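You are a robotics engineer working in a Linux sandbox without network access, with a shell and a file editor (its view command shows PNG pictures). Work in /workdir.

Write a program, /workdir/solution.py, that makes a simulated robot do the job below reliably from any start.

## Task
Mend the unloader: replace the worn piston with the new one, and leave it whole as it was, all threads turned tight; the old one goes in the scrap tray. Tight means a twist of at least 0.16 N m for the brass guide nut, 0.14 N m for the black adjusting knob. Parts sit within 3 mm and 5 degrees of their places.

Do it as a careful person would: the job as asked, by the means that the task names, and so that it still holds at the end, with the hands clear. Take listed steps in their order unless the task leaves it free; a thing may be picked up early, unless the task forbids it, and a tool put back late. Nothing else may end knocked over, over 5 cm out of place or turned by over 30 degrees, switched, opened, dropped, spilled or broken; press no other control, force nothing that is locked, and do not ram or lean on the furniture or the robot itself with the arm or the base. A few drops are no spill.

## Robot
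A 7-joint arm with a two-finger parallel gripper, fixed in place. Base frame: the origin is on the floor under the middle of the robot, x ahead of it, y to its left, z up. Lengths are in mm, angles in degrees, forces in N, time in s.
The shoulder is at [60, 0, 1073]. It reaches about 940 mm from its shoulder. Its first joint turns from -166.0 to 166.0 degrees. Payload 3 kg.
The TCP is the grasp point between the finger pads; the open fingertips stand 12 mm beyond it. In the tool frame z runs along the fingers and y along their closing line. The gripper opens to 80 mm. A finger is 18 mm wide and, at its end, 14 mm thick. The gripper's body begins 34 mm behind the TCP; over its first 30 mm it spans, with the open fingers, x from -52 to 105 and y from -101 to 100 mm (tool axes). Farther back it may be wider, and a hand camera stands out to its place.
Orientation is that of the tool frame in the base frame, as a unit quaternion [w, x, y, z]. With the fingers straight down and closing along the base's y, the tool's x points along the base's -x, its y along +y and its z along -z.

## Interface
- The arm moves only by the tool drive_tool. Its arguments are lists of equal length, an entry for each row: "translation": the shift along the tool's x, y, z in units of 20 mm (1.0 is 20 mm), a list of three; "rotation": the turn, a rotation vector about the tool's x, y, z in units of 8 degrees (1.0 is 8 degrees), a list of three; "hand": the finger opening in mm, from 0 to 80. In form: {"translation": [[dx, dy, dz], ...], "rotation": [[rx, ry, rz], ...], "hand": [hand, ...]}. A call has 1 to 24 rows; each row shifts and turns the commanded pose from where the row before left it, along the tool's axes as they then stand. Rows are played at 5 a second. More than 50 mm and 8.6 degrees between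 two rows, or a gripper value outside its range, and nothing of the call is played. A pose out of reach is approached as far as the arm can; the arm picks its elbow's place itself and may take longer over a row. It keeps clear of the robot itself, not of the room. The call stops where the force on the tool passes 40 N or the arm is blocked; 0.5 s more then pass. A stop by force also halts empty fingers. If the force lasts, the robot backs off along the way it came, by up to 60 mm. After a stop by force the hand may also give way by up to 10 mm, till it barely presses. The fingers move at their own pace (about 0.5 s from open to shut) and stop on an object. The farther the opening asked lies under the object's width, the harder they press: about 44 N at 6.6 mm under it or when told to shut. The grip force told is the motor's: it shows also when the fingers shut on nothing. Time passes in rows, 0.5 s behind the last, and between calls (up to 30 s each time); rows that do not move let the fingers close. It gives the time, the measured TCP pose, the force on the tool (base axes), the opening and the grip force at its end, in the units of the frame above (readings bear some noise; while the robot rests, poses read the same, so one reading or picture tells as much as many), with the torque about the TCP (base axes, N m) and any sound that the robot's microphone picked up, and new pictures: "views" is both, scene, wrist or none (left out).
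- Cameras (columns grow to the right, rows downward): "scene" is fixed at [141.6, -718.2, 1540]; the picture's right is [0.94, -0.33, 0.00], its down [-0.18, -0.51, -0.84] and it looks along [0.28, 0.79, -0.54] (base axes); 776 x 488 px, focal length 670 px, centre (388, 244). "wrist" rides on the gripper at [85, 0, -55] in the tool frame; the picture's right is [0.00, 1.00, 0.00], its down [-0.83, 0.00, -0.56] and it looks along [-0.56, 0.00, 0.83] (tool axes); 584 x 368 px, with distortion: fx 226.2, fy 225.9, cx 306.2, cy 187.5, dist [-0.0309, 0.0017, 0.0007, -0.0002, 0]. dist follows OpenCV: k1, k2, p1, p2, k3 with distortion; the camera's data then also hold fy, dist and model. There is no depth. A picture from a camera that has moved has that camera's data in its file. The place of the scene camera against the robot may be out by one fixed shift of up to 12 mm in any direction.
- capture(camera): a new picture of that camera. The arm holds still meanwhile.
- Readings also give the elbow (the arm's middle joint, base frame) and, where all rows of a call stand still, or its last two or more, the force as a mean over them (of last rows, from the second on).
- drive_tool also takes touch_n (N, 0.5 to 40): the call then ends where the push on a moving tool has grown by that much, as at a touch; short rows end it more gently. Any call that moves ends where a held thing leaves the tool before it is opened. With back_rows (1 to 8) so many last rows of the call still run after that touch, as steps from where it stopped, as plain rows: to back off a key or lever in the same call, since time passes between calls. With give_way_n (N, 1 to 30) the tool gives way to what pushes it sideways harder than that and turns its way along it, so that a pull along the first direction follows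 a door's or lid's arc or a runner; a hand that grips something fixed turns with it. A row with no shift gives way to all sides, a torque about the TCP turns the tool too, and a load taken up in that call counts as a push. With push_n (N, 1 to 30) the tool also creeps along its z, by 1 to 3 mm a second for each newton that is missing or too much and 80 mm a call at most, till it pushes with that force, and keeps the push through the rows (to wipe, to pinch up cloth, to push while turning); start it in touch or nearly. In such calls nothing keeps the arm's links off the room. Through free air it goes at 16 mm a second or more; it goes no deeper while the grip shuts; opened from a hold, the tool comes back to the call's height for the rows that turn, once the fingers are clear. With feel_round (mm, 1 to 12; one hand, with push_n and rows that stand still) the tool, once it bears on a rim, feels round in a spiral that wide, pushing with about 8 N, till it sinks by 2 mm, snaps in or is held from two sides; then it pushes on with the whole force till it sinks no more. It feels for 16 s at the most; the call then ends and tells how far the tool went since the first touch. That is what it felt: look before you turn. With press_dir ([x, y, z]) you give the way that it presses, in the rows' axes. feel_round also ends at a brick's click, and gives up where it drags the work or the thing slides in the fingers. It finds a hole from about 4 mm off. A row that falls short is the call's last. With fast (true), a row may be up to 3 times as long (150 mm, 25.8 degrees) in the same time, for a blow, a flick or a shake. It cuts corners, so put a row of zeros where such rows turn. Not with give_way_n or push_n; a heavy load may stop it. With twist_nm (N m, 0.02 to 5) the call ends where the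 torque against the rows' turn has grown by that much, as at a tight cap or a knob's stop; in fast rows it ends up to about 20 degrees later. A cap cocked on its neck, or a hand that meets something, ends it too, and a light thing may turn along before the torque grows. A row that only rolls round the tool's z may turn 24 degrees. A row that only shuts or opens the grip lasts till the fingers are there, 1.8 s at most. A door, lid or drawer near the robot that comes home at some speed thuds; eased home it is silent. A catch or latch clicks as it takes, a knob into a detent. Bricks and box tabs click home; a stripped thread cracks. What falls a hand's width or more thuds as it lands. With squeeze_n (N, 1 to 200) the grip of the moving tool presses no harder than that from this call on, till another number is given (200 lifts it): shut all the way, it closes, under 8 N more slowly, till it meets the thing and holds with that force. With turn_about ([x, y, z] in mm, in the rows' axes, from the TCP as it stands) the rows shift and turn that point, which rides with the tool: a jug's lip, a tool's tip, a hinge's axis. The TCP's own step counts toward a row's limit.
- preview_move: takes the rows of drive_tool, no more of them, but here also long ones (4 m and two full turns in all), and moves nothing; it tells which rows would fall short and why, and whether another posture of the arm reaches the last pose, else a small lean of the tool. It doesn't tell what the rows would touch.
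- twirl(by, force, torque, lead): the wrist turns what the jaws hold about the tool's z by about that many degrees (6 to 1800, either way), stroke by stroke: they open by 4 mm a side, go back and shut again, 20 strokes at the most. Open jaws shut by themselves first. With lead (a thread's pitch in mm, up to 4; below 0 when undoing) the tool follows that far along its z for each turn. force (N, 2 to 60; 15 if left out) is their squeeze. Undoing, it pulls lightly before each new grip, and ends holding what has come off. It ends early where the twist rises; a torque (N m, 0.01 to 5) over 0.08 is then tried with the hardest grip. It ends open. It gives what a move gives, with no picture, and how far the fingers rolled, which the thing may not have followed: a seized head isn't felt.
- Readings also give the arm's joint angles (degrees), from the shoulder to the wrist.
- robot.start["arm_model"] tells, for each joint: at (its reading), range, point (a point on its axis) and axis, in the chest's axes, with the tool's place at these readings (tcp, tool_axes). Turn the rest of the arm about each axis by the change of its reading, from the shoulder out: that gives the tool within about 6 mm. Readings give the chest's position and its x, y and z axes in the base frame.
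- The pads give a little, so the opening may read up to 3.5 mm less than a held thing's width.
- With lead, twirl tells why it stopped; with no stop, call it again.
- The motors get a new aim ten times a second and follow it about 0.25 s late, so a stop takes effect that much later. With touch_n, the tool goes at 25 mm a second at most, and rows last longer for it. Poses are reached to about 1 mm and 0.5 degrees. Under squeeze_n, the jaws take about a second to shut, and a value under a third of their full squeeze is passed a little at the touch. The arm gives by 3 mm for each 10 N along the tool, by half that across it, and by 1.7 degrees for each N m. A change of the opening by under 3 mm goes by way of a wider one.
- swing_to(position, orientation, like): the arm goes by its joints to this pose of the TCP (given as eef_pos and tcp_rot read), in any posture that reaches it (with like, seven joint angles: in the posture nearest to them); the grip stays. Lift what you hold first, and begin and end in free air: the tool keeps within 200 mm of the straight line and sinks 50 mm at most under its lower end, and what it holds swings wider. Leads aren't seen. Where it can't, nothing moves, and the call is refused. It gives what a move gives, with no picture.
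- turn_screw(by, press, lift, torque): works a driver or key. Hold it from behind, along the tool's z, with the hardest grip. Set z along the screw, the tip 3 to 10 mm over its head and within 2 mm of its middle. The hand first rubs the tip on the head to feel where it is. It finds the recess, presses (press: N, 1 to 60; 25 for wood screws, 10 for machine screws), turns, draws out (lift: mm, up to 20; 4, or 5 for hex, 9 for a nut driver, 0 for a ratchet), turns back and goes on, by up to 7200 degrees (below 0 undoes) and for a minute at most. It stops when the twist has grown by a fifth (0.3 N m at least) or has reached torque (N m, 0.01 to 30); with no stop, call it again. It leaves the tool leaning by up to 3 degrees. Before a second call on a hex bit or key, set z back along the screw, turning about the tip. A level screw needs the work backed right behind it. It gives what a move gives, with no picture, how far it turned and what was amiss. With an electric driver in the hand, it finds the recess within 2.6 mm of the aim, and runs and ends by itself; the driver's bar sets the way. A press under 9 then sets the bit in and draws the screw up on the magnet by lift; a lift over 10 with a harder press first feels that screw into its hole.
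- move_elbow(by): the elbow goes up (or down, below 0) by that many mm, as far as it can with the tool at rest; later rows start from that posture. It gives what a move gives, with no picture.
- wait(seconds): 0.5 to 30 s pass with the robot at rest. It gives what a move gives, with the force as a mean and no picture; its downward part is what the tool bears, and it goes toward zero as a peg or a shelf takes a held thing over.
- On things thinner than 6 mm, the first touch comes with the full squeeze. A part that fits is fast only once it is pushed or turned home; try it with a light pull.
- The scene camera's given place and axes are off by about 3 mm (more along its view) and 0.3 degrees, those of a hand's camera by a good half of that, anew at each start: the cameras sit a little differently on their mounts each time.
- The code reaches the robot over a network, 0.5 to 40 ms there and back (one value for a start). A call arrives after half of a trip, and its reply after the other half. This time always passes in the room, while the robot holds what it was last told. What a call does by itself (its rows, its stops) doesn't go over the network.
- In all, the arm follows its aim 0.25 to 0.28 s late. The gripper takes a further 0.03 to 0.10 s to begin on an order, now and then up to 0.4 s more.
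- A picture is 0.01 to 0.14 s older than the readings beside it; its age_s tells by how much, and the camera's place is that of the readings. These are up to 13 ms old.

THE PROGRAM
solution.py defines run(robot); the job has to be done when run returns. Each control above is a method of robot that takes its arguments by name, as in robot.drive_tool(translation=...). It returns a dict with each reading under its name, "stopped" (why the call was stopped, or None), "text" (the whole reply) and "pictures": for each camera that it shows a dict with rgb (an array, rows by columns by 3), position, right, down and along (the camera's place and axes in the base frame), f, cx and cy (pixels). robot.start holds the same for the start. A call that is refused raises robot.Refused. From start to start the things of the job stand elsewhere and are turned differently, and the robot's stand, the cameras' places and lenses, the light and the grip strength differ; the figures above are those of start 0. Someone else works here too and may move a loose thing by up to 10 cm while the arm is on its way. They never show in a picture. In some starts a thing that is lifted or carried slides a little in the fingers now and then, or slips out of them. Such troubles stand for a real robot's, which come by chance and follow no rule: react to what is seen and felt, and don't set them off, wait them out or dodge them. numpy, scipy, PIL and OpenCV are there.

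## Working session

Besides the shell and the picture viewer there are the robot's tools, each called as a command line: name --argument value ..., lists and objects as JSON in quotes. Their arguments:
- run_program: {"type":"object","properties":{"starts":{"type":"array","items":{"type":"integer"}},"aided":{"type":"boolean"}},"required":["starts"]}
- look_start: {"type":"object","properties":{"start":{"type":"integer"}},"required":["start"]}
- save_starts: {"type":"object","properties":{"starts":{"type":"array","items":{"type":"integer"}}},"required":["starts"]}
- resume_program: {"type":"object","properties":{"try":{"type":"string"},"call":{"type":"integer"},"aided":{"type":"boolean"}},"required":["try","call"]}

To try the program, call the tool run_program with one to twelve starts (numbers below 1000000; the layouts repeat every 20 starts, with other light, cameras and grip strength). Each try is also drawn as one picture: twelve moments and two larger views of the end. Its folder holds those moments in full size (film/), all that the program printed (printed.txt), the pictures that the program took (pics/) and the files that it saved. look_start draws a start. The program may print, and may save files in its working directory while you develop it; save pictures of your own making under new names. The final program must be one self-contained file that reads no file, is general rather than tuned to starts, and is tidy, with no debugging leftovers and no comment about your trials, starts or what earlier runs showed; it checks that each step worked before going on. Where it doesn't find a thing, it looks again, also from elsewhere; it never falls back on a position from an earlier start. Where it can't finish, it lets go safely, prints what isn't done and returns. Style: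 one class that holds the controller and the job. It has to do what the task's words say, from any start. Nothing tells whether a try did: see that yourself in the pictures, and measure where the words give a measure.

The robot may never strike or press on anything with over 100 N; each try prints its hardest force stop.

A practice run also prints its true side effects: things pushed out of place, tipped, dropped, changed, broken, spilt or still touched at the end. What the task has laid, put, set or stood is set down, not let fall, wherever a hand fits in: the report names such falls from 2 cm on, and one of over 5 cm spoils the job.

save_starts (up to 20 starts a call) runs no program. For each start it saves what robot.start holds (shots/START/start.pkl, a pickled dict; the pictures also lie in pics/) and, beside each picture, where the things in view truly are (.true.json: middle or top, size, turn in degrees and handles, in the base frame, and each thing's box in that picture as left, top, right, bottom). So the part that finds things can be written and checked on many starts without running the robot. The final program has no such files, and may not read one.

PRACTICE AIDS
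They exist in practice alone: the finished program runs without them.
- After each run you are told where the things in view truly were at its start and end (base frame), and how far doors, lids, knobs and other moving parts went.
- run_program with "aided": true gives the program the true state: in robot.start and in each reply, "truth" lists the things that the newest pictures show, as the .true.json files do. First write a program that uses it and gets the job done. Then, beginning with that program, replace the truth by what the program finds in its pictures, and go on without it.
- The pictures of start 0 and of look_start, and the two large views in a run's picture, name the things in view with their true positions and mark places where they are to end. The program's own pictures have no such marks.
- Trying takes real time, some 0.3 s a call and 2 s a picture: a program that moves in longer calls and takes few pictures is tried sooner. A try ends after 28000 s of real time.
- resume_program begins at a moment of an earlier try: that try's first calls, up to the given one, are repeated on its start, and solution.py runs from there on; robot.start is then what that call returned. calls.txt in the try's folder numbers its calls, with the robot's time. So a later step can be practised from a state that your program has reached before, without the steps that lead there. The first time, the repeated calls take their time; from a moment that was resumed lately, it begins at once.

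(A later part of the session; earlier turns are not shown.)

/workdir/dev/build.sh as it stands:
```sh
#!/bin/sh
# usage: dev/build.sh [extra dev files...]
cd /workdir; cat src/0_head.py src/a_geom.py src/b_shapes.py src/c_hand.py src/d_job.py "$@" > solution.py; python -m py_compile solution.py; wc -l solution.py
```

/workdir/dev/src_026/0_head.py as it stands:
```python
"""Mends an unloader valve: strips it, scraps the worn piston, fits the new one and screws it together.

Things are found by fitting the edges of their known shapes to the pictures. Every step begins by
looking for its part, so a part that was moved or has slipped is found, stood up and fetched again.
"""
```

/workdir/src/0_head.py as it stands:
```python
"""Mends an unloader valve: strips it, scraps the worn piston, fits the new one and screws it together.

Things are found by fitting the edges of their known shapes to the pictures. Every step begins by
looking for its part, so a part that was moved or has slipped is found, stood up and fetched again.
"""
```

```bash
cd /workdir; sed -n 300,600p src/d_job.py
```

```text
        untried = all(np.linalg.norm(station - other) > 25 for other in self.failed_stations)
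        return untried and clear_of(points, things, margin) and self.reaches(station)

    def grasps(self, name):
        """(merit, station, height, width, room) for the ways to take a part. It is best held straight."""
        shape, pose = THINGS[name], self.places[name]
        axis = pose[:3, 2]
        waists = [(shape.grip, shape.width, 0)] if leaning(pose) < 6 else shape.waists
        if abs(axis[2]) < 0.98:
            first, step = heading(axis), 15
        else:
            first, step = (heading(pose[:, 0]) + shape.flat_yaw, shape.flats) if shape.flats else (0, 15)
        for turn, tilt, room in lattice(range(0, 360, step), (-30, -15, 0, 15, 30, 40, 50), (20, 8)):
            yaw = wrapped(first + turn - 70) + 70
            hand = hand_pose([0, 0, 0, yaw, tilt])
            slant, skew = np.degrees(np.arccos(np.clip([-hand[:3, 2] @ axis, hand[:3, 1] @ axis], -1, 1)))
            cost = min(slant, 65 + slant / 4) + 0.2 * abs(tilt) + 2 * abs(wrapped(skew, 90)) + 0.05 * abs(yaw) - room
            if -50 < yaw < 185 and abs(wrapped(skew, 90)) < 32:
                holds = enumerate(waists) if 45 < skew < 135 else enumerate(shape.ends, len(waists))
                for rank, (height, width, short) in holds:
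                    point = outward(pose, height * UP) - short * hand[:3, 2]
                    yield -cost - 20 * rank, np.array([*point, yaw, tilt]), height, width, room

    def plan_grasp(self, name):
        floor = max(outward(self.places[name], THINGS[name].corners)[:, 2].min(), 0)
        itself = [(THINGS[name], self.places[name])]
        for _, station, height, width, room in best_first(self.grasps(name)):
            points = outward(hand_pose(station), hand_points(width + room))
            lift = max(floor + 1.5 - points[:, 2].min(), 0)
            station, points = raised(station, lift), points + lift * UP
            if clear_of(points, itself, -2) and self.has_room(station, points, self.others(name), 1.5):
                return station, height, width, room
        self.places.pop(name)
        raise RuntimeError(f"the hand has no room at the {name}")

    def pick_up(self, name):
        shape = THINGS[name]
        if on_valve(shape, self.places[name]):
            return self.pick_off_valve(name)
        station, height, width, room = self.plan_grasp(name)
        self.failed_stations.append(station.copy())
        self.travel(station)
        self.open_fingers(width + room)
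        top = outward(self.places[name], shape.corners)[:, 2].max()
        for gap, creep in ((top + 26 - station[2], 0), (0, 8)):
            if self.lower(raised(station, gap), creep) > 3:
                raise RuntimeError(f"something is in the way of the {name}")
            before = self.places[name]
            if not self.sight(name, before, self.look()):
                raise RuntimeError(f"the {name} is no longer where it was")
            station[:2] += (outward(self.places[name], height * UP) - outward(before, height * UP))[:2]
        if self.reply["force"][2] > 2 or np.linalg.norm(station - self.station) > 1.5:
            self.move([*station[:2], self.station[2] + 0.5, *station[3:]], pace=2, touch_n=4)
        grasp = np.linalg.inv(self.tool) @ self.places[name]
        self.close_fingers(name, width)
        self.held, self.grasp = name, squared(grasp, height)
        self.failed_stations.pop()

    def pick_off_valve(self, name):
        shape, pose = THINGS[name], self.places[name]
        yaw = (heading(pose[:, 0]) + shape.flat_yaw + 45) % shape.flats - 45 if shape.flats else 0
        station = [0, 0, shape.seat[2, 3] + shape.grip, yaw, 0]
        self.travel(station)
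        self.open_fingers(shape.width + 20)
        if self.lower(station, 10) > 6:
            raise RuntimeError(f"something is in the way of the {name}")
        self.fitted.discard(name)
        if shape.flats:
            self.stroke_starts[name] = np.array([0, 0, self.tool[2, 3] + 1, yaw, 0])
            self.unscrew(name)
        else:
            self.close_fingers(name, shape.width)
            self.held, self.grasp = name, np.linalg.inv(self.tool) @ shape.seat

    def placing(self, spot, yaw, tilt):
        """The station at which the held part rests on a spot."""
        hand = rested(THINGS[self.held], hand_pose([0, 0, 0, yaw, tilt]) @ self.grasp) @ np.linalg.inv(self.grasp)
        return np.array([*(hand[:3, 3] + spot), yaw, tilt])

    def plan_set_down(self):
        """The spot and station that leave the held part nearest to upright, of those that have room.

        A part that has to lie is laid so that the tilted hand can take it from its top end afterward.
        """
        shape, scrap = THINGS[self.held], self.held == "worn piston"
        spots = outward(self.places["tray"], TRAY_SPOTS) if scrap else self.spots
        home = spots[0] if scrap else [BENCH_SPOTS[0, 0], 0, 0]
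        options = []
        for yaw, tilt in lattice(range(-45, 181, 45), range(-50, 66, 5)):
            station = self.placing([0, 0, 0], yaw, tilt)
            points = outward(hand_pose(station), self.load_points())
            pose = hand_pose(station) @ self.grasp
            askew = abs(wrapped(leaning(pose), 90))
            cost = 20 * leaning(pose) + 40 * askew + abs(tilt) + 5 * abs(yaw)
            if askew < 22 and points[:, 2].min() > -3:
                if leaning(pose) > 45 and not scrap:
                    cost -= 1000 * (pose[0, 2] - 1)
                    points = np.r_[points, outward(hand_pose([0, 0, 16, 0, 50]), hand_points(shape.width + 20))]
                options += [(-cost - abs(spot - home) @ [4, 1, 0], spot, station, points) for spot in spots]
        for _, spot, station, points in best_first(options):
            station = station + [*spot, 0, 0]
            if self.has_room(station, points + spot, self.others(None), 4 if scrap else 20):
                return spot, station
        raise RuntimeError(f"there is no room to set the {self.held} down")

    def spot_is_free(self, spot, view):
        if self.held == "worn piston":
            if self.sight("tray", self.places["tray"], view):
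                return True
            self.places["tray"] = next(self.candidates("tray"))
        elif not cluttered(view, [spot])[0]:
            return True
        self.spots = self.spots[np.linalg.norm(self.spots - spot, axis=1) > 35]
        return False

    def set_down(self):
        """Sets the held part down: the worn piston in the tray, any other on a bare spot of the bench."""
        name = self.held
        spot, station = self.plan_set_down()
        self.failed_stations.append(station)
        self.travel(station)
        self.failed_stations.pop()
        view = self.look()
        if self.has_slid(view) or not self.spot_is_free(spot, view):
            return
        if not 2 < self.lower(raised(station, -10), 25) < 40:
            self.spots = self.spots[np.linalg.norm(self.spots - spot, axis=1) > 35]
            raise RuntimeError(f"the {name} does not come to rest where it should")
        self.places[name] = frame(spot) @ rested(THINGS[name], settled(self.tool @ self.grasp))
        self.open_fingers(self.reply["gripper_width"] + 4)
        self.open_fingers(THINGS[name].width + 20)

    def insert(self):
        """Lowers the held part to its seat or thread, feeling round wherever it catches on a rim."""
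        shape = THINGS[self.held]
        yaw = self.stroke_starts[self.held][3] + 180 if shape.flats else 0
        self.travel([0, 0, 0, yaw, 0])
        self.has_slid(self.look())
        tilt = np.degrees(np.arctan2(self.grasp[0, 2], -self.grasp[2, 2]))
        depth, slack = (THREAD_DEPTH, 4) if shape.flats else (0, 2.5)
        for x, y in FEELING:
            goal = self.placing([x, y, shape.seat[2, 3] + depth - 4], yaw, tilt)
            self.move([*goal[:2], self.station[2] + 2, yaw, tilt], pace=3)
            if self.lower(goal, 120) < 4 + slack:
                return
        raise RuntimeError(f"the {self.held} does not go in")

    # ------------------------------------------------------------ threads

    def turn(self, name, angle, rate, pull=0, **options):
        """Turns a part about the valve's axis, following its thread, and tells whether nothing stopped it."""
        start, rise = self.station, pull + angle * THREAD_DEPTH / THREAD_ANGLE
        free = self.move([*outward(frame(rise * UP, angle), start[:3]), start[3] + angle, 0], rate=rate, **options)
        self.engaged[name] += start[3] - self.station[3]
        return free

    def regrip(self, name, turn):
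        """Takes hold of a threaded part anew, at that angle from where its strokes begin."""
        if not self.opening:
            self.open_fingers(THINGS[name].width + 15)
        goal = self.stroke_starts[name] + [0, 0, 0, turn, 0]
        self.move([*goal[:3], self.station[3], 0], pace=3)
        self.move([*self.station[:3], *goal[3:]], rate=22)
        self.close_fingers(name, THINGS[name].width)

    def comes_free(self, name):
        """Pulls lightly on a threaded part, and holds it from then on if it follows."""
        shape, start = THINGS[name], self.station
        foot = frame([0, 0, shape.seat[2, 3] + THREAD_DEPTH], start[3] - shape.flat_yaw)
        grasp = np.linalg.inv(self.tool) @ foot
        if any(self.move(raised(start, 7), pace=1.5, touch_n=8) for _ in range(2)):
            self.held, self.grasp, self.engaged[name] = name, grasp, 0
        else:
            self.move(start)
        return self.held == name

    def unscrew(self, name):
        _, _, height, first, _ = self.stroke_starts[name]
        self.regrip(name, 0)
        for _ in range(60):
            if self.station[3] > first + 175:
                self.regrip(name, self.station[3] - first - 180)
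            angle = min(self.engaged[name] - 20, first + 180 - self.station[3])
            if angle < 5:
                self.turn(name, 25, 2.5, pull=height + 2.2 - self.station[2], twist_nm=STIFF_NM)
            elif self.turn(name, angle, 21, twist_nm=TIGHT_NM + STIFF_NM):
                continue
            if self.comes_free(name):
                return
        raise RuntimeError(f"the {name} does not come off")

    def screw_on(self, name):
        """Starts the thread under a light push, runs it down, and tightens it in small steps."""
        first = self.stroke_starts[name][3]
        self.held = None
        if abs(self.station[4]) > 0.5 or np.hypot(*self.station[:2]) > 1.5:
            self.regrip(name, 180)
        self.engaged[name] = 0
        small_steps = 0 if self.turn(name, -180, 16, push_n=5, twist_nm=STIFF_NM) else 5
        if self.comes_free(name):
            raise RuntimeError(f"the {name}'s thread has not caught")
        while self.reply["torque"][2] < TIGHT_NM:
            if self.engaged[name] > THREAD_ANGLE + 360:
                raise RuntimeError(f"the {name} does not come tight")
            if self.station[3] < first + (5 if self.engaged[name] < THREAD_ANGLE - 90 else -12):
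                self.regrip(name, self.station[3] - first + 180)
            angle = min(THREAD_ANGLE - 25 - self.engaged[name], self.station[3] - first)
            if angle < 5 or small_steps > 0:
                self.turn(name, -3, 3)
                small_steps -= 1
            elif not self.turn(name, -angle, 21, twist_nm=STIFF_NM):
                small_steps = 5
        if self.engaged[name] < THREAD_ANGLE - 120:
            raise RuntimeError(f"the {name} jams before it is home")

    # ------------------------------------------------------------ the steps

    def take_off(self, name):
        """Tells whether the part stands on the bench, or if worn is in the tray; if not, takes it there."""
        pose = self.locate(name)
        corners = outward(pose, THINGS[name].corners)
        if name == "worn piston":
            done = (abs(inward(self.places["tray"], corners)[:, :2]) < [68, 58]).all()
        else:
            done = leaning(pose) < 6 and corners[:, 2].min() < 2.5
        if not done:
            self.pick_up(name)
        return done

    def put_on(self, name):
        """Tells whether the part is seen to sit in the valve after being fitted; if not, fits it."""
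        shape, pose = THINGS[name], self.locate(name)
        if name in self.fitted and on_valve(shape, pose) and pose[2, 3] < shape.seat[2, 3] + 3:
            return True
        self.pick_up(name)
        if leaning(self.grasp) > 174:
            self.insert()
            self.places[name] = shape.seat
            if shape.flats:
                self.screw_on(name)
            self.open_fingers(shape.width + 20)
            self.fitted.add(name)
        return False

    def let_go(self):
        if not self.opening:
            self.open_fingers(self.reply["gripper_width"] + 15)

    def persist(self, step, *arguments):
        """Repeats a step till it finds its work done. What is left in the hand is set down first."""
        for _ in range(ATTEMPTS):
            try:
                if self.held:
                    self.set_down()
                if not self.held:
                    self.let_go()
                    if step(*arguments):
                        return True
            except (RuntimeError, self.robot.Refused) as setback:
                print(f"Setback: {setback}")
        return False

    def withdraw(self):
        self.travel(OVERVIEW if self.places else self.station)
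        return True

    def mend(self):
        steps = [("find the valve", self.find_valve), ("measure its place", self.calibrate),
                 ("find the tray and the new piston", self.survey)]
        steps += [(f"take off the {name}", self.take_off, name)
                  for name in ("knob", "collar", "spring", "nut", "worn piston")]
        steps += [(f"fit the {name}", self.put_on, name) for name in ("new piston", "nut", "spring", "collar", "knob")]
        steps += [("see that the worn piston is in the tray", self.take_off, "worn piston")]
        while steps and self.persist(*steps[0][1:]):
            steps.pop(0)
        if not self.persist(self.withdraw) and self.held:
            self.lower([*self.station[:2], 0, *self.station[3:]])
            self.let_go()
            self.persist(self.withdraw)
        print("Not done: " + "; ".join(step[0] for step in steps) if steps else "The unloader is mended.")


def run(robot):
    UnloaderRepair(robot).mend()
```

```bash
cd /workdir; cat dev/spy.py; cat dev/drop.py; cat dev/sum.sh; cat dev/vu.py; cat dev/ed.py; ls runs | tail -30
```

```text
# ======== dev instrumentation
import pickle as _pk, time as _tm, builtins as _bi, traceback as _tb
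np.set_printoptions(suppress=True, precision=1, linewidth=200)
_f = open('log.txt', 'w'); _S = Record(job=None, truth={}, n=0, depth=0, calls=0)
_NAMES = {'new piston':'new piston','worn piston':'worn piston','black adjusting knob':'knob','blue spring':'spring','white thrust collar':'collar','brass guide nut':'nut','scrap':'tray'}
def _log(*a):
    _bi.print('%4.0f' % _S.job.reply['time_s'] + ' ' * _S.depth, *a, file=_f); _f.flush()
def print(*a):
    _log('PRINT', *a); _bi.print(*a)
def _pose(n, p):
    m = outward(p, THINGS[n].middle); return f"{m} lean {leaning(p):.0f} hd {heading(p[:,2] if 6<leaning(p)<174 else p[:,0]):.0f}"
def _true(n):
    t = _S.truth.get(n)
    return f"TRUE {inward(_S.job.origin, t.get('centre', t.get('top')))} tilt {t.get('tilt')} yaw {t.get('yaw')}" if t else ''
def _fmt(v):
    if isinstance(v, Record): return 'view'
    if isinstance(v, np.ndarray) and v.shape == (4, 4): return f"P{v[:3,3]}"
    if isinstance(v, (list, tuple)): return '(' + ','.join(_fmt(x) for x in v) + ')'
    if isinstance(v, float): return '%.1f' % v
    return str(v)
def _wrap(name, enter=False):
    fn = getattr(UnloaderRepair, name, None)
    if fn is None: return
    def w(self, *a, **k):
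        if enter: _log('>', name, *map(_fmt, a), 'call', _S.calls)
        _S.depth += 1; t = _tm.process_time()
        try: r = fn(self, *a, **k)
        finally: _S.depth -= 1
        x = ''
        if name == 'sight': x = 's=%.2f ' % _S.support + (_pose(a[0], self.places[a[0]]) if r else '') + ' ' + _true(a[0])
        if name == 'study': x = 's=%.2f ' % r[0] + _pose(a[0], r[1]) + ' ' + _true(a[0])
        if name == 'has_slid': x = 'm=%.2f ' % _S.match + _pose(self.held, self.tool @ self.grasp) + ' fit ' + _pose(self.held, _S.fit) + ' ' + _true(self.held)
        if name in ('lower', 'turn', 'close_fingers', 'comes_free'): x = f"{station_of(self.tool)} F{self.reply['force']} Tz{self.reply['torque'][2]} w{self.reply['gripper_width']} g{self.reply['finger_force']}"
        if name == 'calibrate': x = f"{self.origin[:3,3]} {heading(self.origin[:,0]):.2f} {self.mount[:3,3]} " + _true('knob')
        if not enter or x: _log(name, *map(_fmt, a), '->', _fmt(r), x, '[%.0fs]' % (_tm.process_time() - t) if _tm.process_time() - t > 3 else '')
        return r
    setattr(UnloaderRepair, name, w)
for _n in 'sight study find_fixture has_slid lower turn close_fingers comes_free calibrate plan_grasp plan_set_down spot_is_free plan_drag'.split(): _wrap(_n)
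for _n in 'take_off put_on pick_up set_down insert screw_on unscrew drag'.split(): _wrap(_n, True)
_scan, _ranked, _refine, _search, _spot = scan, ranked, refine, search, spot_valve
def scan(*a, **k):
    r = _scan(*a, **k); _S.support = r.max(); return r
def ranked(*a, **k):
    r = _ranked(*a, **k); _S.support = r[0][0] if r else 0; return r
def refine(*a, **k):
    r = _refine(*a, **k); _S.fit, _S.match = r; return r
def search(view, shape, *a, **k):
    t = _tm.process_time(); r = _search(view, shape, *a, **k)
    _log('search', [(round(float(s), 2), outward(p, shape.middle).round().tolist(), round(leaning(p))) for s, p in r[:4]], '%.0fs' % (_tm.process_time() - t)); return r
def spot_valve(*a):
    r = _spot(*a); _log('spot_valve %.2f' % r[0], _fmt(r[1])); return r
_look = UnloaderRepair.look
def _look2(self):
    v = _look(self); _S.n += 1
    _pk.dump(dict(rgb=self.reply['pictures']['wrist']['rgb'], lens=v.lens, camera=v.camera, tool=self.tool, w=self.reply['gripper_width'], places=self.places, held=self.held, grasp=self.grasp, origin=self.origin, truth=_S.truth), open('v%03d.pkl' % _S.n, 'wb'))
    _log('look', _S.n, station_of(self.tool)); return v
UnloaderRepair.look = _look2
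_ta = UnloaderRepair.track_aim
def _ta2(self, asked, height_known):
    if height_known and np.linalg.norm(self.reply['force']) < 2: _bi.print(*(self.tool - asked)[:3, 3], *Rotation.from_matrix(self.tool[:3, :3] @ asked[:3, :3].T).as_rotvec(degrees=True), file=open('aim.txt', 'a'))
    _ta(self, asked, height_known)
UnloaderRepair.track_aim = _ta2
class _Robot:
    def __init__(s, r): s.r = r; s.start = r.start; s.Refused = r.Refused; s.seen = set()
    def __getattr__(s, n):
        def f(**k):
            if n == 'drive_tool': k = _tamper(s.r, k)
            o = getattr(s.r, n)(**k); _S.calls += 1
            for t in o.get('truth') or []:
                if t['name'] in _NAMES: _S.truth[_NAMES[t['name']]] = t
            e = [l for l in o['text'].split('\n') if l.split(':')[0] not in ('time_s','eef_pos','tcp_rot','force','mean force','torque','gripper_width','finger_force','joint angles','elbow','chest position','chest axes','pictures','truth','stops so far',"joints allow a turn about the tool's z of")]
            e = ' | '.join(e)
            if e and ('heard' in e or 'left' in e or 'as was asked' not in e and 'amount asked' not in e) and (n != 'preview_move' or 'short' in e): _log('  *', n, e[:300], *([o['force'], o['torque'], 'call', _S.calls, {a: b for a, b in k.items() if a not in ('translation','rotation','hand')}, np.sum(k['translation'],0)*20, np.sum(k['rotation'],0)*8] if n == 'drive_tool' else []))
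            s.seen.add(e)
            return o
        return f
def _tamper(r, k): return k
def run(robot):
    _S.job = UnloaderRepair(_Robot(robot))
    try: _S.job.mend()
    except Exception: _log(_tb.format_exc()); raise


# ======== dev: deliberate drops while carrying, to exercise the recovery
_rng = np.random.default_rng(); _D = Record(budget={}, last=None)
_P = dict(knob=.4, collar=.3, spring=.4, nut=.4); _P['worn piston'] = .6; _P['new piston'] = .7
_orig = _Robot.__getattr__
def _get(s, n):
    f = _orig(s, n)
    if n != 'drive_tool': return f
    def g(**k):
        j = _S.job; key = (j.held, 'new piston' in j.fitted)
        if j.held:
            if key not in _D.budget: _D.budget[key] = _rng.uniform(30, 380) if _rng.random() < _P[j.held] else 1e9
            d = np.cumsum(np.linalg.norm(k['translation'], axis=1) * 20)
            if d[-1] > _D.budget[key]:
                r = int(np.argmax(d > _D.budget[key])); _D.budget[key] = 1e9
                k = dict(k); k.pop('touch_n', None)
                for a in ('translation', 'rotation', 'hand'): k[a] = k[a][:r + 1]
                k['hand'][-1] = j.reply['gripper_width'] + 7
                f(**k); o = f(translation=[[0, 0, 0]], rotation=[[0, 0, 0]], hand=[0.0])
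                o['text'] += '\nthe commanded pose is now the measured one'; o['stopped'] = 'dropped'
                _log('DROP', j.held, inward(j.origin, o['eef_pos']), 'call', _S.calls)
                return o
            _D.budget[key] -= d[-1]
        return f(**k)
    return g
_Robot.__getattr__ = _get
def print(*a):
    _log('PRINT', *a)
    if not a[0].startswith('Setback'): _bi.print(a[0][:40])
#!/bin/bash
cd /workdir/runs; for d in $1*; do echo == $d; grep -h "DROP\|PRINT\|study\|Error" $d/log.txt | grep -v slipped | sed 's/^ *[0-9]* *//; s/  */ /g; s/\[[^]]*\] -> ([^)]*)//; s/PRINT Setback://; s/yaw [-0-9.]*//; s/\.[0-9]\( \|\]\)/\1/g' | uniq -c | sed 's/^ *1 //' | cut -c1-120 | head -${2:-16}; done
import sys,glob,os,pickle,time; sys.path.insert(0,'/workdir/dev')
from ortho import tile
for f in ('a_geom','b_shapes','c_hand','d_job'): exec(compile(open(f'/workdir/src/{f}.py').read(),f'/workdir/src/{f}.py','exec'))
np.set_printoptions(suppress=True,precision=2,linewidth=180)
def U(f,n=None):
    if n is not None: f=f'/workdir/runs/{f}/v{n:03d}.pkl'
    c=pickle.load(open(f,'rb')); l=c['lens']
    v=make_view(dict(rgb=c['rgb'],f=l[0],fy=l[1],cx=l[2],cy=l[3],dist=l[4:]),c['camera'],[(FINGER_BULK,c['tool']@np.diag([1,s,1,1])@frame([0,c['w']/2,0])) for s in (1,-1)])
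    v.c=c; v.name=f.split('runs/')[1][:-4]; v.tool=c['tool']; return v
def oth(v,name): return [(THINGS[n],p) for n,p in v.c['places'].items() if n not in (name,v.c['held'])]
def true(v,n): t=v.c['truth'][n]; return inward(v.c['origin'],t['centre']),t.get('tilt'),t.get('yaw')
def draw(v,items,size=380,h=None):
    px=[outline(v,*it)[1:] for it in items]; n=np.concatenate([p[1] for p in px]); px=np.concatenate([p[0] for p in px])
    if not len(px): return np.zeros((size,size,3),np.uint8)
    c=(px.min(0)+px.max(0))/2; h=h or (px.max(0)-px.min(0)).max()/2+14; s=size/2/h
    M=np.array([[s,0,size/2-s*c[0]],[0,s,size/2-s*c[1]]])
    im=cv2.warpAffine(v.c['rgb'][:,:,::-1],M,(size,size),flags=cv2.INTER_CUBIC); im=(255*(im/255.)**.6).astype(np.uint8)
    sh,cl=nearest_edges(v,px,n,1)
    for p,g in zip(px@M[:,:2].T+M[:,2],cl*np.exp(-.5*sh**2)): cv2.circle(im,tuple(np.round(p*4).astype(int)),5,(0,int(255*g),int(255*(1-g))),-1,cv2.LINE_AA,2)
    cv2.putText(im,v.name,(4,14),0,.45,(0,255,255),1)
    return im
def whole(v,s=1.25):
    im=cv2.resize((255*(v.c['rgb'][:,:,::-1]/255.)**.7).astype(np.uint8),None,fx=s,fy=s,interpolation=cv2.INTER_CUBIC); cv2.putText(im,v.name,(4,14),0,.45,(0,255,255),1); return im
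def lookouts(run):
    """(view, earlier) pairs at the lookouts after the survey"""
    first={}; out=[]
    for f in sorted(glob.glob(f'/workdir/runs/{run}/v*.pkl')):
        c=pickle.load(open(f,'rb')); s=station_of(c['tool'])
        for i,l in enumerate(LOOKOUTS):
            if 'valve' in c['places'] and np.linalg.norm(s-l)<12:
                if i not in first: first[i]=f
                elif 'holder' in c['places']: out.append((f,first[i],i))
    return out
import re
def episodes(pat,word):
    """(run, name, look numbers) for each log line with the word"""
    for f in sorted(glob.glob(f'/workdir/runs/{pat}/log.txt')):
        name=None; L=[]; seen=set(); run=f.split('/')[3]
        for l in open(f):
            m=re.search(r'> (?:take_off|put_on) (.*) call',l); name=m[1] if m else name
            m=re.search(r' look (\d+)',l); L+= [int(m[1])] if m else []
            if name and f' {word} ' in l:
                c=pickle.load(open(f'/workdir/runs/{run}/v{L[-1]:03d}.pkl','rb'))
                if name not in c['truth']: continue
                key=(name,tuple(np.round(c['tool'][:2,3]/25+.13)),tuple(np.round(np.array(c['truth'][name]['centre'])/5)))
                if key not in seen: seen.add(key); yield run,name,L[-4:]
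def sub(path,*pairs):
    s=open('/workdir/'+path).read()
    for a,b in zip(pairs[::2],pairs[1::2]):
        assert s.count(a)==1,(s.count(a),a)
        s=s.replace(a,b)
    open('/workdir/'+path,'w').write(s)
def between(path,a,b,new):
    s=open('/workdir/'+path).read(); i=s.index(a); j=s.index(b,i+1) if b else len(s)
    open('/workdir/'+path,'w').write(s[:i]+new+s[j:])
023_start115
023_start117
023_start118
024_start117
025_start200
025_start201
025_start202
025_start205
025_start206
025_start207
025_start208
025_start209
025_start214
025_start215
025_start217
025_start218
026_start300
026_start301
026_start302
026_start303
026_start304
026_start305
026_start306
026_start307
027_start308
027_start309
027_start310
027_start311
027_start312
027_start313
```

```bash
cd /workdir; dev/build.sh; cp solution.py dev/solution_028.py
```

```text
1139 solution.py
```

run_program --starts '[400,401,402,403,404,405,406,407,408,409,410,411]'

```text
start 400: the program ran to its end; ended at 712 s after 394 calls; force stops 0; side effects: none; picture: runs/028_start400/film.png
truly, at the start (base frame, mm): new piston middle [610.0, 10.0, 772.0], turned -90.0 degrees; black adjusting knob middle [590.0, 200.0, 823.0], turned -90.0 degrees; scrap top [486.0, 376.0, 726.0], turned -83.0 degrees; brass hose nipple middle [420.0, -262.0, 739.0], turned -50.0 degrees; brass hose union middle [560.0, -294.0, 737.0], turned -110.0 degrees; black spray gun middle [653.0, -137.0, 738.0], turned -80.0 degrees
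truly, at the end (base frame, mm): black adjusting knob middle [590.0, 200.0, 823.0], turned -89.0 degrees; worn piston middle [486.0, 378.0, 772.0], turned -90.0 degrees; scrap top [486.0, 376.0, 726.0], turned -83.0 degrees; scrap tray middle [486.0, 376.0, 737.0], turned -83.0 degrees; unloader leaflet middle [808.0, 248.0, 855.0], turned -92.0 degrees
The unloader is mended.

start 401: the program ran to its end; ended at 498 s after 246 calls; force stops 0; side effects: none; picture: runs/028_start401/film.png
truly, at the start (base frame, mm): new piston middle [560.0, 10.0, 772.0], turned -90.0 degrees; black adjusting knob middle [540.0, 200.0, 823.0], turned -90.0 degrees; scrap top [447.0, 409.0, 726.0], turned -87.0 degrees; scrap tray middle [447.0, 409.0, 737.0], turned -87.0 degrees
truly, at the end (base frame, mm): new piston middle [560.0, 10.0, 772.0], turned -90.0 degrees; blue spring middle [396.0, -94.0, 736.0], turned -44.0 degrees; white thrust collar middle [420.0, 40.0, 727.0], turned -90.0 degrees; brass guide nut middle [540.0, 200.0, 800.0], turned -90.0 degrees; black adjusting knob middle [419.0, 199.0, 761.0], turned 113.0 degrees; worn piston middle [540.0, 200.0, 808.0], turned -90.0 degrees; scrap top [447.0, 409.0, 726.0], turned -87.0 degrees; scrap tray middle [447.0, 409.0, 737.0], turned -87.0 degrees; unloader leaflet middle [744.0, 294.0, 855.0], turned -87.0 degrees
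Setback: the spring slipped out of the fingers
Setback: the spring slipped out of the fingers
Setback: there is no room to set the spring down
Setback: there is no room to set the spring down
Setback: there is no room to set the spring down
Setback: there is no room to set the spring down
Setback: there is no room to set the spring down
Setback: there is no room to set the spring down
Setback: there is no room to set the spring down
Setback: there is no room to set the spring down
Setback: there is no room to set the spring down
Setback: there is no room to set the spring down
Setback: there is no room to set the spring down
Setback: there is no room to set the spring down
Setback: there is no room to set the spring down
Setback: there is no room to set the spring down
Setback: there is no room to set the spring down
Setback: there is no room to set the spring down
Setback: there is no room to set the spring down
Setback: there is no room to set the spring down
Setback: there is no room to set the spring down
Setback: there is no room to set the spring down
Setback: there is no room to set the spring down
Not done: take off the spring; take off the nut; take off the worn piston; fit the new piston; fit the nut; fit the spring; fit the collar; fit the knob; see that the worn piston is in the tray

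start 402: the program ran to its end; ended at 808 s after 430 calls; force stops 0; side effects: none; picture: runs/028_start402/film.png
truly, at the start (base frame, mm): new piston middle [610.0, 60.0, 772.0], turned -90.0 degrees; black adjusting knob middle [590.0, 250.0, 823.0], turned -90.0 degrees; scrap top [507.0, 454.0, 726.0], turned -105.0 degrees; scrap tray middle [507.0, 454.0, 737.0], turned -105.0 degrees
truly, at the end (base frame, mm): black adjusting knob middle [590.0, 250.0, 823.0], turned -90.0 degrees; worn piston middle [509.0, 456.0, 772.0], turned -90.0 degrees; scrap top [507.0, 454.0, 726.0], turned -105.0 degrees; unloader leaflet middle [792.0, 325.0, 855.0], turned -86.0 degrees; scrap tray middle [507.0, 454.0, 737.0], turned -105.0 degrees
truly, parts that move: drive isolator turns from 0 (shut) to 90 (open) degrees: 0 at the start, 0 to 0 on the way, 0 at the end
Setback: the collar is no longer where it was
The unloader is mended.

start 403: the program ran to its end; ended at 757 s after 412 calls; force stops 0; side effects: none; picture: runs/028_start403/film.png
truly, at the start (base frame, mm): new piston middle [610.0, 160.0, 772.0], turned -90.0 degrees; black adjusting knob middle [590.0, 350.0, 823.0], turned -90.0 degrees; scrap top [500.0, 554.0, 726.0], turned -124.0 degrees; scrap tray middle [500.0, 554.0, 737.0], turned -124.0 degrees
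truly, at the end (base frame, mm): black adjusting knob middle [590.0, 350.0, 823.0], turned -93.0 degrees; worn piston middle [501.0, 556.0, 772.0], turned -90.0 degrees; scrap top [500.0, 554.0, 726.0], turned -124.0 degrees; scrap tray middle [500.0, 554.0, 737.0], turned -124.0 degrees; unloader leaflet middle [789.0, 434.0, 855.0], turned -93.0 degrees
Setback: the nut slipped out of the fingers
The unloader is mended.

start 404: the program ran to its end; ended at 739 s after 393 calls; force stops 0; side effects: none; picture: runs/028_start404/film.png
truly, at the start (base frame, mm): new piston middle [610.0, 210.0, 772.0], turned -90.0 degrees; black adjusting knob middle [590.0, 400.0, 823.0], turned -90.0 degrees; scrap top [530.0, 580.0, 726.0], turned -76.0 degrees; black spray gun middle [653.0, 63.0, 738.0], turned -80.0 degrees; brass hose nipple middle [420.0, -62.0, 739.0], turned -50.0 degrees; brass hose union middle [560.0, -94.0, 737.0], turned -110.0 degrees; black filter housing middle [820.0, 116.0, 766.0], turned -90.0 degrees
truly, at the end (base frame, mm): black adjusting knob middle [590.0, 400.0, 823.0], turned -90.0 degrees; worn piston middle [530.0, 582.0, 772.0], turned -90.0 degrees; scrap top [530.0, 580.0, 726.0], turned -76.0 degrees; scrap tray middle [530.0, 580.0, 737.0], turned -76.0 degrees; unloader leaflet middle [800.0, 478.0, 855.0], turned -91.0 degrees
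The unloader is mended.

start 405: the program ran to its end; ended at 723 s after 397 calls; force stops 0; side effects: none; picture: runs/028_start405/film.png
truly, at the start (base frame, mm): new piston middle [560.0, 60.0, 772.0], turned -90.0 degrees; black adjusting knob middle [540.0, 250.0, 823.0], turned -90.0 degrees; scrap top [520.0, 447.0, 726.0], turned -109.0 degrees
truly, at the end (base frame, mm): black adjusting knob middle [540.0, 250.0, 823.0], turned -92.0 degrees; worn piston middle [521.0, 447.0, 772.0], turned -91.0 degrees; scrap top [520.0, 447.0, 726.0], turned -109.0 degrees; scrap tray middle [520.0, 447.0, 737.0], turned -109.0 degrees; unloader leaflet middle [747.0, 358.0, 855.0], turned -91.0 degrees
The unloader is mended.

start 406: the program ran to its end; ended at 735 s after 401 calls; force stops 0; side effects: none; picture: runs/028_start406/film.png
truly, at the start (base frame, mm): new piston middle [710.0, 160.0, 772.0], turned -90.0 degrees; black adjusting knob middle [690.0, 350.0, 823.0], turned -90.0 degrees; scrap top [679.0, 539.0, 726.0], turned -77.0 degrees; brass hose nipple middle [520.0, -112.0, 739.0], turned -50.0 degrees; brass hose union middle [660.0, -144.0, 737.0], turned -110.0 degrees
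truly, at the end (base frame, mm): black adjusting knob middle [690.0, 350.0, 823.0], turned -90.0 degrees; worn piston middle [660.0, 535.0, 772.0], turned -90.0 degrees; scrap top [679.0, 539.0, 726.0], turned -77.0 degrees; scrap tray middle [679.0, 539.0, 737.0], turned -77.0 degrees; unloader leaflet middle [894.0, 435.0, 855.0], turned -87.0 degrees
The unloader is mended.

start 407: the program ran to its end; ended at 801 s after 428 calls; force stops 0; side effects: none; picture: runs/028_start407/film.png
truly, at the start (base frame, mm): new piston middle [710.0, 60.0, 772.0], turned -90.0 degrees; black adjusting knob middle [690.0, 250.0, 823.0], turned -90.0 degrees; scrap top [594.0, 445.0, 726.0], turned -82.0 degrees; scrap tray middle [594.0, 445.0, 737.0], turned -82.0 degrees
truly, at the end (base frame, mm): black adjusting knob middle [690.0, 250.0, 823.0], turned -91.0 degrees; worn piston middle [595.0, 447.0, 772.0], turned -90.0 degrees; scrap top [594.0, 445.0, 726.0], turned -82.0 degrees; scrap tray middle [594.0, 445.0, 737.0], turned -82.0 degrees; unloader leaflet middle [900.0, 306.0, 855.0], turned -93.0 degrees
The unloader is mended.

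start 408: the program ran to its end; ended at 720 s after 393 calls; force stops 0; side effects: none; picture: runs/028_start408/film.png
truly, at the start (base frame, mm): new piston middle [510.0, 60.0, 772.0], turned -90.0 degrees; black adjusting knob middle [490.0, 250.0, 823.0], turned -90.0 degrees; scrap top [449.0, 441.0, 726.0], turned -108.0 degrees; black spray gun middle [553.0, -87.0, 738.0], turned -80.0 degrees; black filter housing middle [720.0, -34.0, 766.0], turned -90.0 degrees; unloader leaflet middle [687.0, 356.0, 855.0], turned -88.0 degrees; brass hose union middle [460.0, -244.0, 737.0], turned -110.0 degrees; brass hose nipple middle [320.0, -212.0, 739.0], turned -50.0 degrees
truly, at the end (base frame, mm): black adjusting knob middle [490.0, 250.0, 823.0], turned -93.0 degrees; worn piston middle [449.0, 443.0, 772.0], turned -90.0 degrees; scrap top [449.0, 441.0, 726.0], turned -108.0 degrees; scrap tray middle [449.0, 441.0, 737.0], turned -108.0 degrees; unloader leaflet middle [687.0, 356.0, 855.0], turned -88.0 degrees
The unloader is mended.

start 409: the program ran to its end; ended at 499 s after 247 calls; force stops 0; side effects: none; picture: runs/028_start409/film.png
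truly, at the start (base frame, mm): new piston middle [660.0, 60.0, 772.0], turned -90.0 degrees; black adjusting knob middle [640.0, 250.0, 823.0], turned -90.0 degrees; scrap top [588.0, 418.0, 726.0], turned -86.0 degrees; brass hose nipple middle [470.0, -212.0, 739.0], turned -50.0 degrees
truly, at the end (base frame, mm): new piston middle [580.0, 152.0, 732.0], turned -85.0 degrees; blue spring middle [521.0, 10.0, 736.0], turned -90.0 degrees; white thrust collar middle [519.0, 90.0, 727.0], turned -90.0 degrees; brass guide nut middle [520.0, -71.0, 733.0], turned 120.0 degrees; black adjusting knob middle [520.0, 250.0, 761.0], turned 112.0 degrees; worn piston middle [588.0, 419.0, 772.0], turned -90.0 degrees; scrap top [588.0, 418.0, 726.0], turned -86.0 degrees; scrap tray middle [588.0, 418.0, 737.0], turned -86.0 degrees; unloader leaflet middle [863.0, 309.0, 855.0], turned -93.0 degrees
Setback: the new piston slipped out of the fingers
Setback: there is no room to set the new piston down
Setback: there is no room to set the new piston down
Setback: there is no room to set the new piston down
Setback: there is no room to set the new piston down
Setback: there is no room to set the new piston down
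Setback: there is no room to set the new piston down
Setback: there is no room to set the new piston down
Setback: there is no room to set the new piston down
Setback: there is no room to set the new piston down
Setback: there is no room to set the new piston down
Setback: there is no room to set the new piston down
Setback: there is no room to set the new piston down
Setback: there is no room to set the new piston down
Setback: there is no room to set the new piston down
Setback: there is no room to set the new piston down
Setback: there is no room to set the new piston down
Setback: there is no room to set the new piston down
Setback: there is no room to set the new piston down
Setback: there is no room to set the new piston down
Setback: there is no room to set the new piston down
Setback: there is no room to set the new piston down
Setback: there is no room to set the new piston down
Setback: there is no room to set the new piston down
Setback: there is no room to set the new piston down
Setback: there is no room to set the new piston down
Setback: there is no room to set the new piston down
Setback: there is no room to set the new piston down
Setback: there is no room to set the new piston down
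Setback: there is no room to set the new piston down
Setback: there is no room to set the new piston down
Not done: fit the new piston; fit the nut; fit the spring; fit the collar; fit the knob; see that the worn piston is in the tray

start 410: the program ran to its end; ended at 725 s after 393 calls; force stops 0; side effects: none; picture: runs/028_start410/film.png
truly, at the start (base frame, mm): new piston middle [660.0, 60.0, 772.0], turned -90.0 degrees; black adjusting knob middle [640.0, 250.0, 823.0], turned -90.0 degrees; scrap top [624.0, 421.0, 726.0], turned -69.0 degrees
truly, at the end (base frame, mm): black adjusting knob middle [640.0, 250.0, 823.0], turned -93.0 degrees; worn piston middle [624.0, 423.0, 772.0], turned -90.0 degrees; scrap top [624.0, 421.0, 726.0], turned -69.0 degrees; scrap tray middle [624.0, 421.0, 737.0], turned -69.0 degrees; unloader leaflet middle [837.0, 351.0, 855.0], turned -89.0 degrees
The unloader is mended.

start 411: the program ran to its end; ended at 722 s after 397 calls; force stops 0; side effects: none; picture: runs/028_start411/film.png
truly, at the start (base frame, mm): new piston middle [610.0, 110.0, 772.0], turned -90.0 degrees; black adjusting knob middle [590.0, 300.0, 823.0], turned -90.0 degrees; scrap top [494.0, 495.0, 726.0], turned -116.0 degrees; brass hose nipple middle [420.0, -162.0, 739.0], turned -50.0 degrees
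truly, at the end (base frame, mm): black adjusting knob middle [590.0, 300.0, 823.0], turned -89.0 degrees; worn piston middle [496.0, 495.0, 772.0], turned -90.0 degrees; scrap top [494.0, 495.0, 726.0], turned -116.0 degrees; scrap tray middle [494.0, 495.0, 737.0], turned -116.0 degrees; unloader leaflet middle [792.0, 368.0, 855.0], turned -84.0 degrees
truly, parts that move: drive isolator turns from 0 (shut) to 90 (open) degrees: 0 at the start, 0 to 0 on the way, 0 at the end
The unloader is mended.
```

```bash
cd /workdir; ls runs/028_start401 runs/028_start409; ls runs/028_start401/pics | tail -5; tail -30 runs/028_start401/calls.txt | cut -c1-200; diff solution.py dev/solution_028.py && echo same
```

```text
runs/028_start401:
calls.txt
film
film.png
pics
printed.txt
solution.py

runs/028_start409:
calls.txt
film
film.png
pics
printed.txt
solution.py
266_wrist.png
275_wrist.json
275_wrist.png
280_wrist.json
280_wrist.png
217 406.2 s drive_tool
218 406.3 s preview_move
219 411.7 s drive_tool
220 413.2 s drive_tool
221 414.8 s drive_tool
222 420.1 s drive_tool
223 421.0 s drive_tool
224 421.8 s drive_tool
225 423.6 s drive_tool
226 425.6 s drive_tool
227 426.3 s drive_tool
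228 427.9 s drive_tool
229 428.3 s preview_move
230 432.5 s drive_tool
231 436.4 s drive_tool
232 437.9 s drive_tool
233 442.1 s drive_tool
234 444.5 s drive_tool
235 445.2 s drive_tool
236 446.0 s preview_move
237 448.2 s drive_tool
238 449.5 s drive_tool
239 451.5 s drive_tool
240 452.3 s drive_tool
241 486.4 s drive_tool
242 490.4 s drive_tool
243 491.1 s drive_tool
244 493.1 s drive_tool
245 494.8 s drive_tool
246 498.0 s drive_tool
same
```

View /workdir/runs/028_start401/film.png

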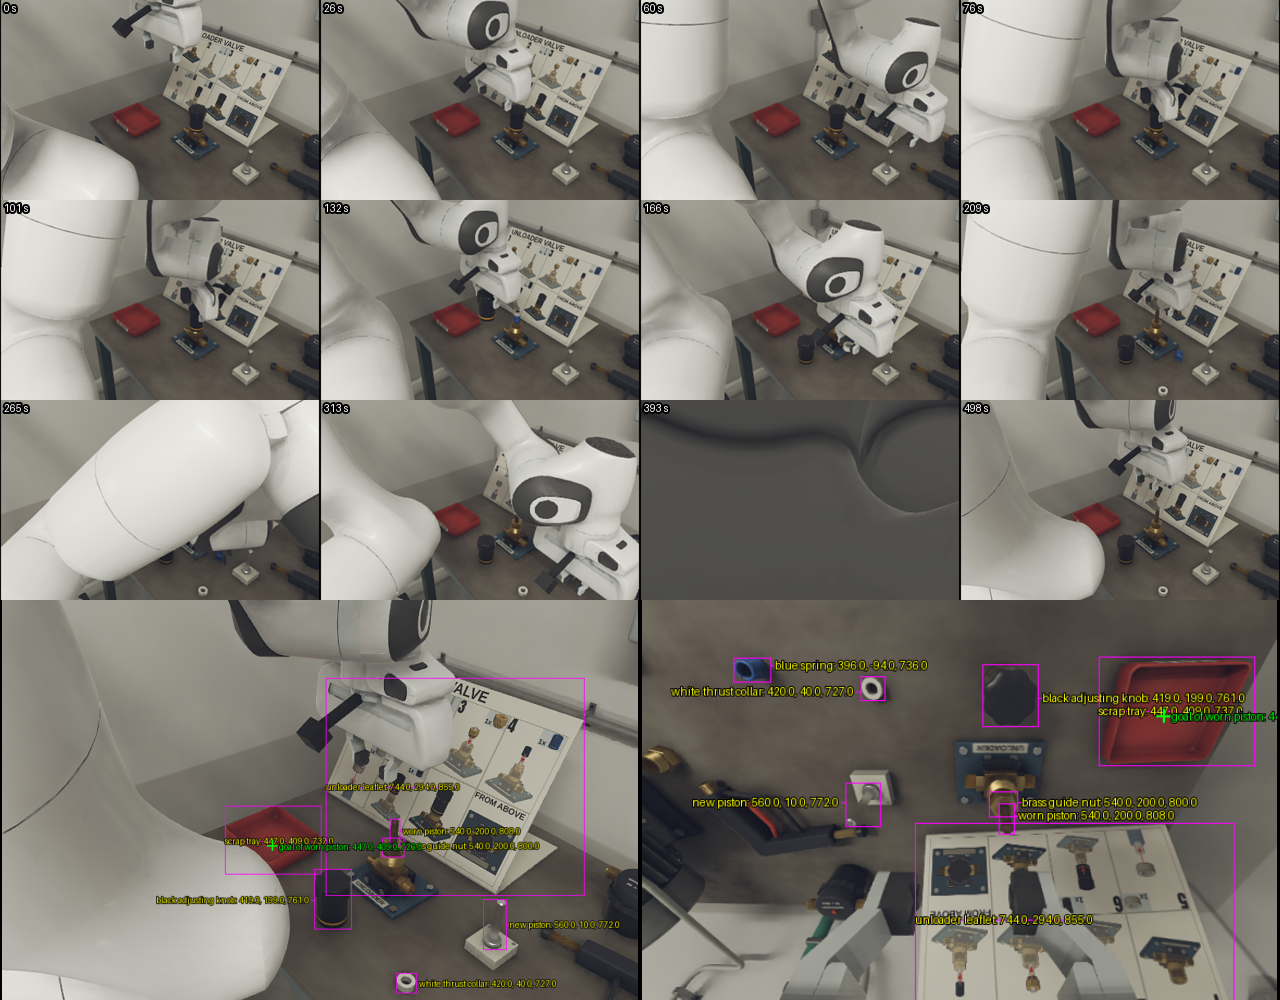

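View /workdir/runs/028_start409/film.png

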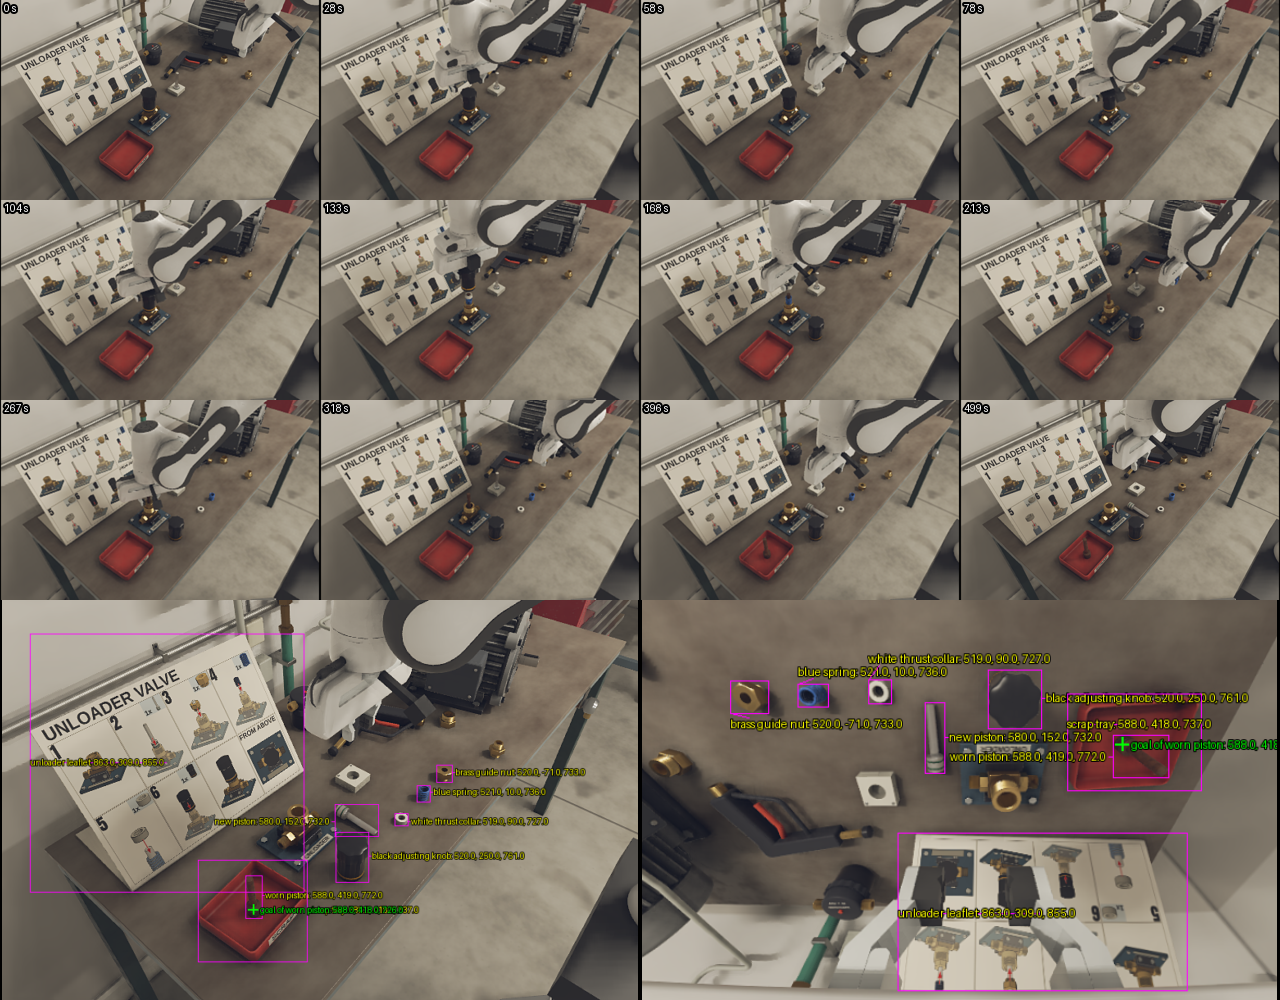

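```bash
cd /workdir
grep -n "blocked" -B12 runs/027_start311/log.txt | cut -c1-260 | head -50; echo ======; grep -n "blocked" -B10 runs/027_start308/log.txt | cut -c1-260 | head -40
```

```text
150- 411  look 50 [-130.5  -39.3  249.8    0.1   -0.1]
151- 414  look 51 [-131.4 -260.3  250.9    0.1   -0.1]
152- 418  look 52 [ 48.5 -78.6 230.1  90.1  -0.2]
153- 421  look 53 [  0.7  19.5 229.8 170.2   0.4]
154- 427  look 54 [-128.4  150.   249.9    0.    -0.2]
155- 427  search [(0.38, [-66.0, -156.0, 12.0], 1), (0.38, [-66.0, -156.0, 12.0], 1), (0.38, [-66.0, -156.0, 12.0], 1), (0.38, [-66.0, -156.0, 12.0], 1)] 9s
156- 440   look 55 [ -66.3 -156.   156.5  130.     0.2]
157- 444   look 56 [ -65.4 -155.4  155.9   45.1    0.1]
158- 448   look 57 [ -66.4 -155.9  156.4  -40.    -0.1]
159- 448  study nut [ -66.  -155.5] -> (0.4721097,P[ -65.7 -154.8   -0.1]) s=0.47 [ -65.9 -155.2   11.4] lean 2 hd -51 TRUE [ -66.1 -155.7   11.2] tilt 0 yaw -171.0 [5s]
160- 448 > take_off worn piston call 227
161- 448    * drive_tool stopped in row 7: the force on the tool passed its limit at 42 N (the readings are from after the stop); the commanded pose is now the measured one [-0.1, 6.8, -2.5] [0.03, 0.04, 0.04] call 228 {} [  1.  165.7  36.1] [  0.   0. -40.]
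162: 455 PRINT Setback: the hand's way is blocked
======
182- 488  look 51 [ 51.1 -80.  230.6  90.    0.2]
183- 491  look 52 [ -0.5  20.2 230.6 170.1   0. ]
184- 497  look 53 [-130.3  150.1  250.2   -0.1   -0.1]
185- 497  search [(0.39, [-62.0, -161.0, 12.0], 1), (0.39, [-62.0, -161.0, 12.0], 1), (0.39, [-62.0, -161.0, 12.0], 1), (0.39, [-62.0, -161.0, 12.0], 1)] 9s
186- 511   look 54 [ -62.5 -161.2  156.1  129.7   -0.1]
187- 515   look 55 [ -61.9 -160.9  156.8   45.2    0. ]
188- 518   look 56 [ -61.8 -161.   156.7  -39.9    0. ]
189- 518  study nut [ -62.1 -161.3] -> (0.4823861,P[ -62.4 -160.8   -0. ]) s=0.48 [ -62.3 -161.    11.5] lean 1 hd 13 TRUE [ -61.8 -160.9   11.3] tilt 0 yaw -167.0 [5s]
190- 518 > take_off worn piston call 275
191- 518    * drive_tool stopped in row 7: the force on the tool passed its limit at 44 N (the readings are from after the stop); the commanded pose is now the measured one [-0.5, -5.7, -0.8] [-0.08, -0.07, -0.02] call 276 {} [  6.7 169.2  36.2] [  0.   0. -40
192: 526 PRINT Setback: the hand's way is blocked
193- 526 > take_off worn piston call 276
194- 526    * drive_tool stopped in row 3: the force on the tool passed its limit at 49 N (the readings are from after the stop); the commanded pose is now the measured one [0.0, 0.0, -0.9] [0.01, 0.05, -0.02] call 277 {} [-8.1 48.  11.8] [-0.7 -0.4 -7.8]
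195: 528 PRINT Setback: the hand's way is blocked
```

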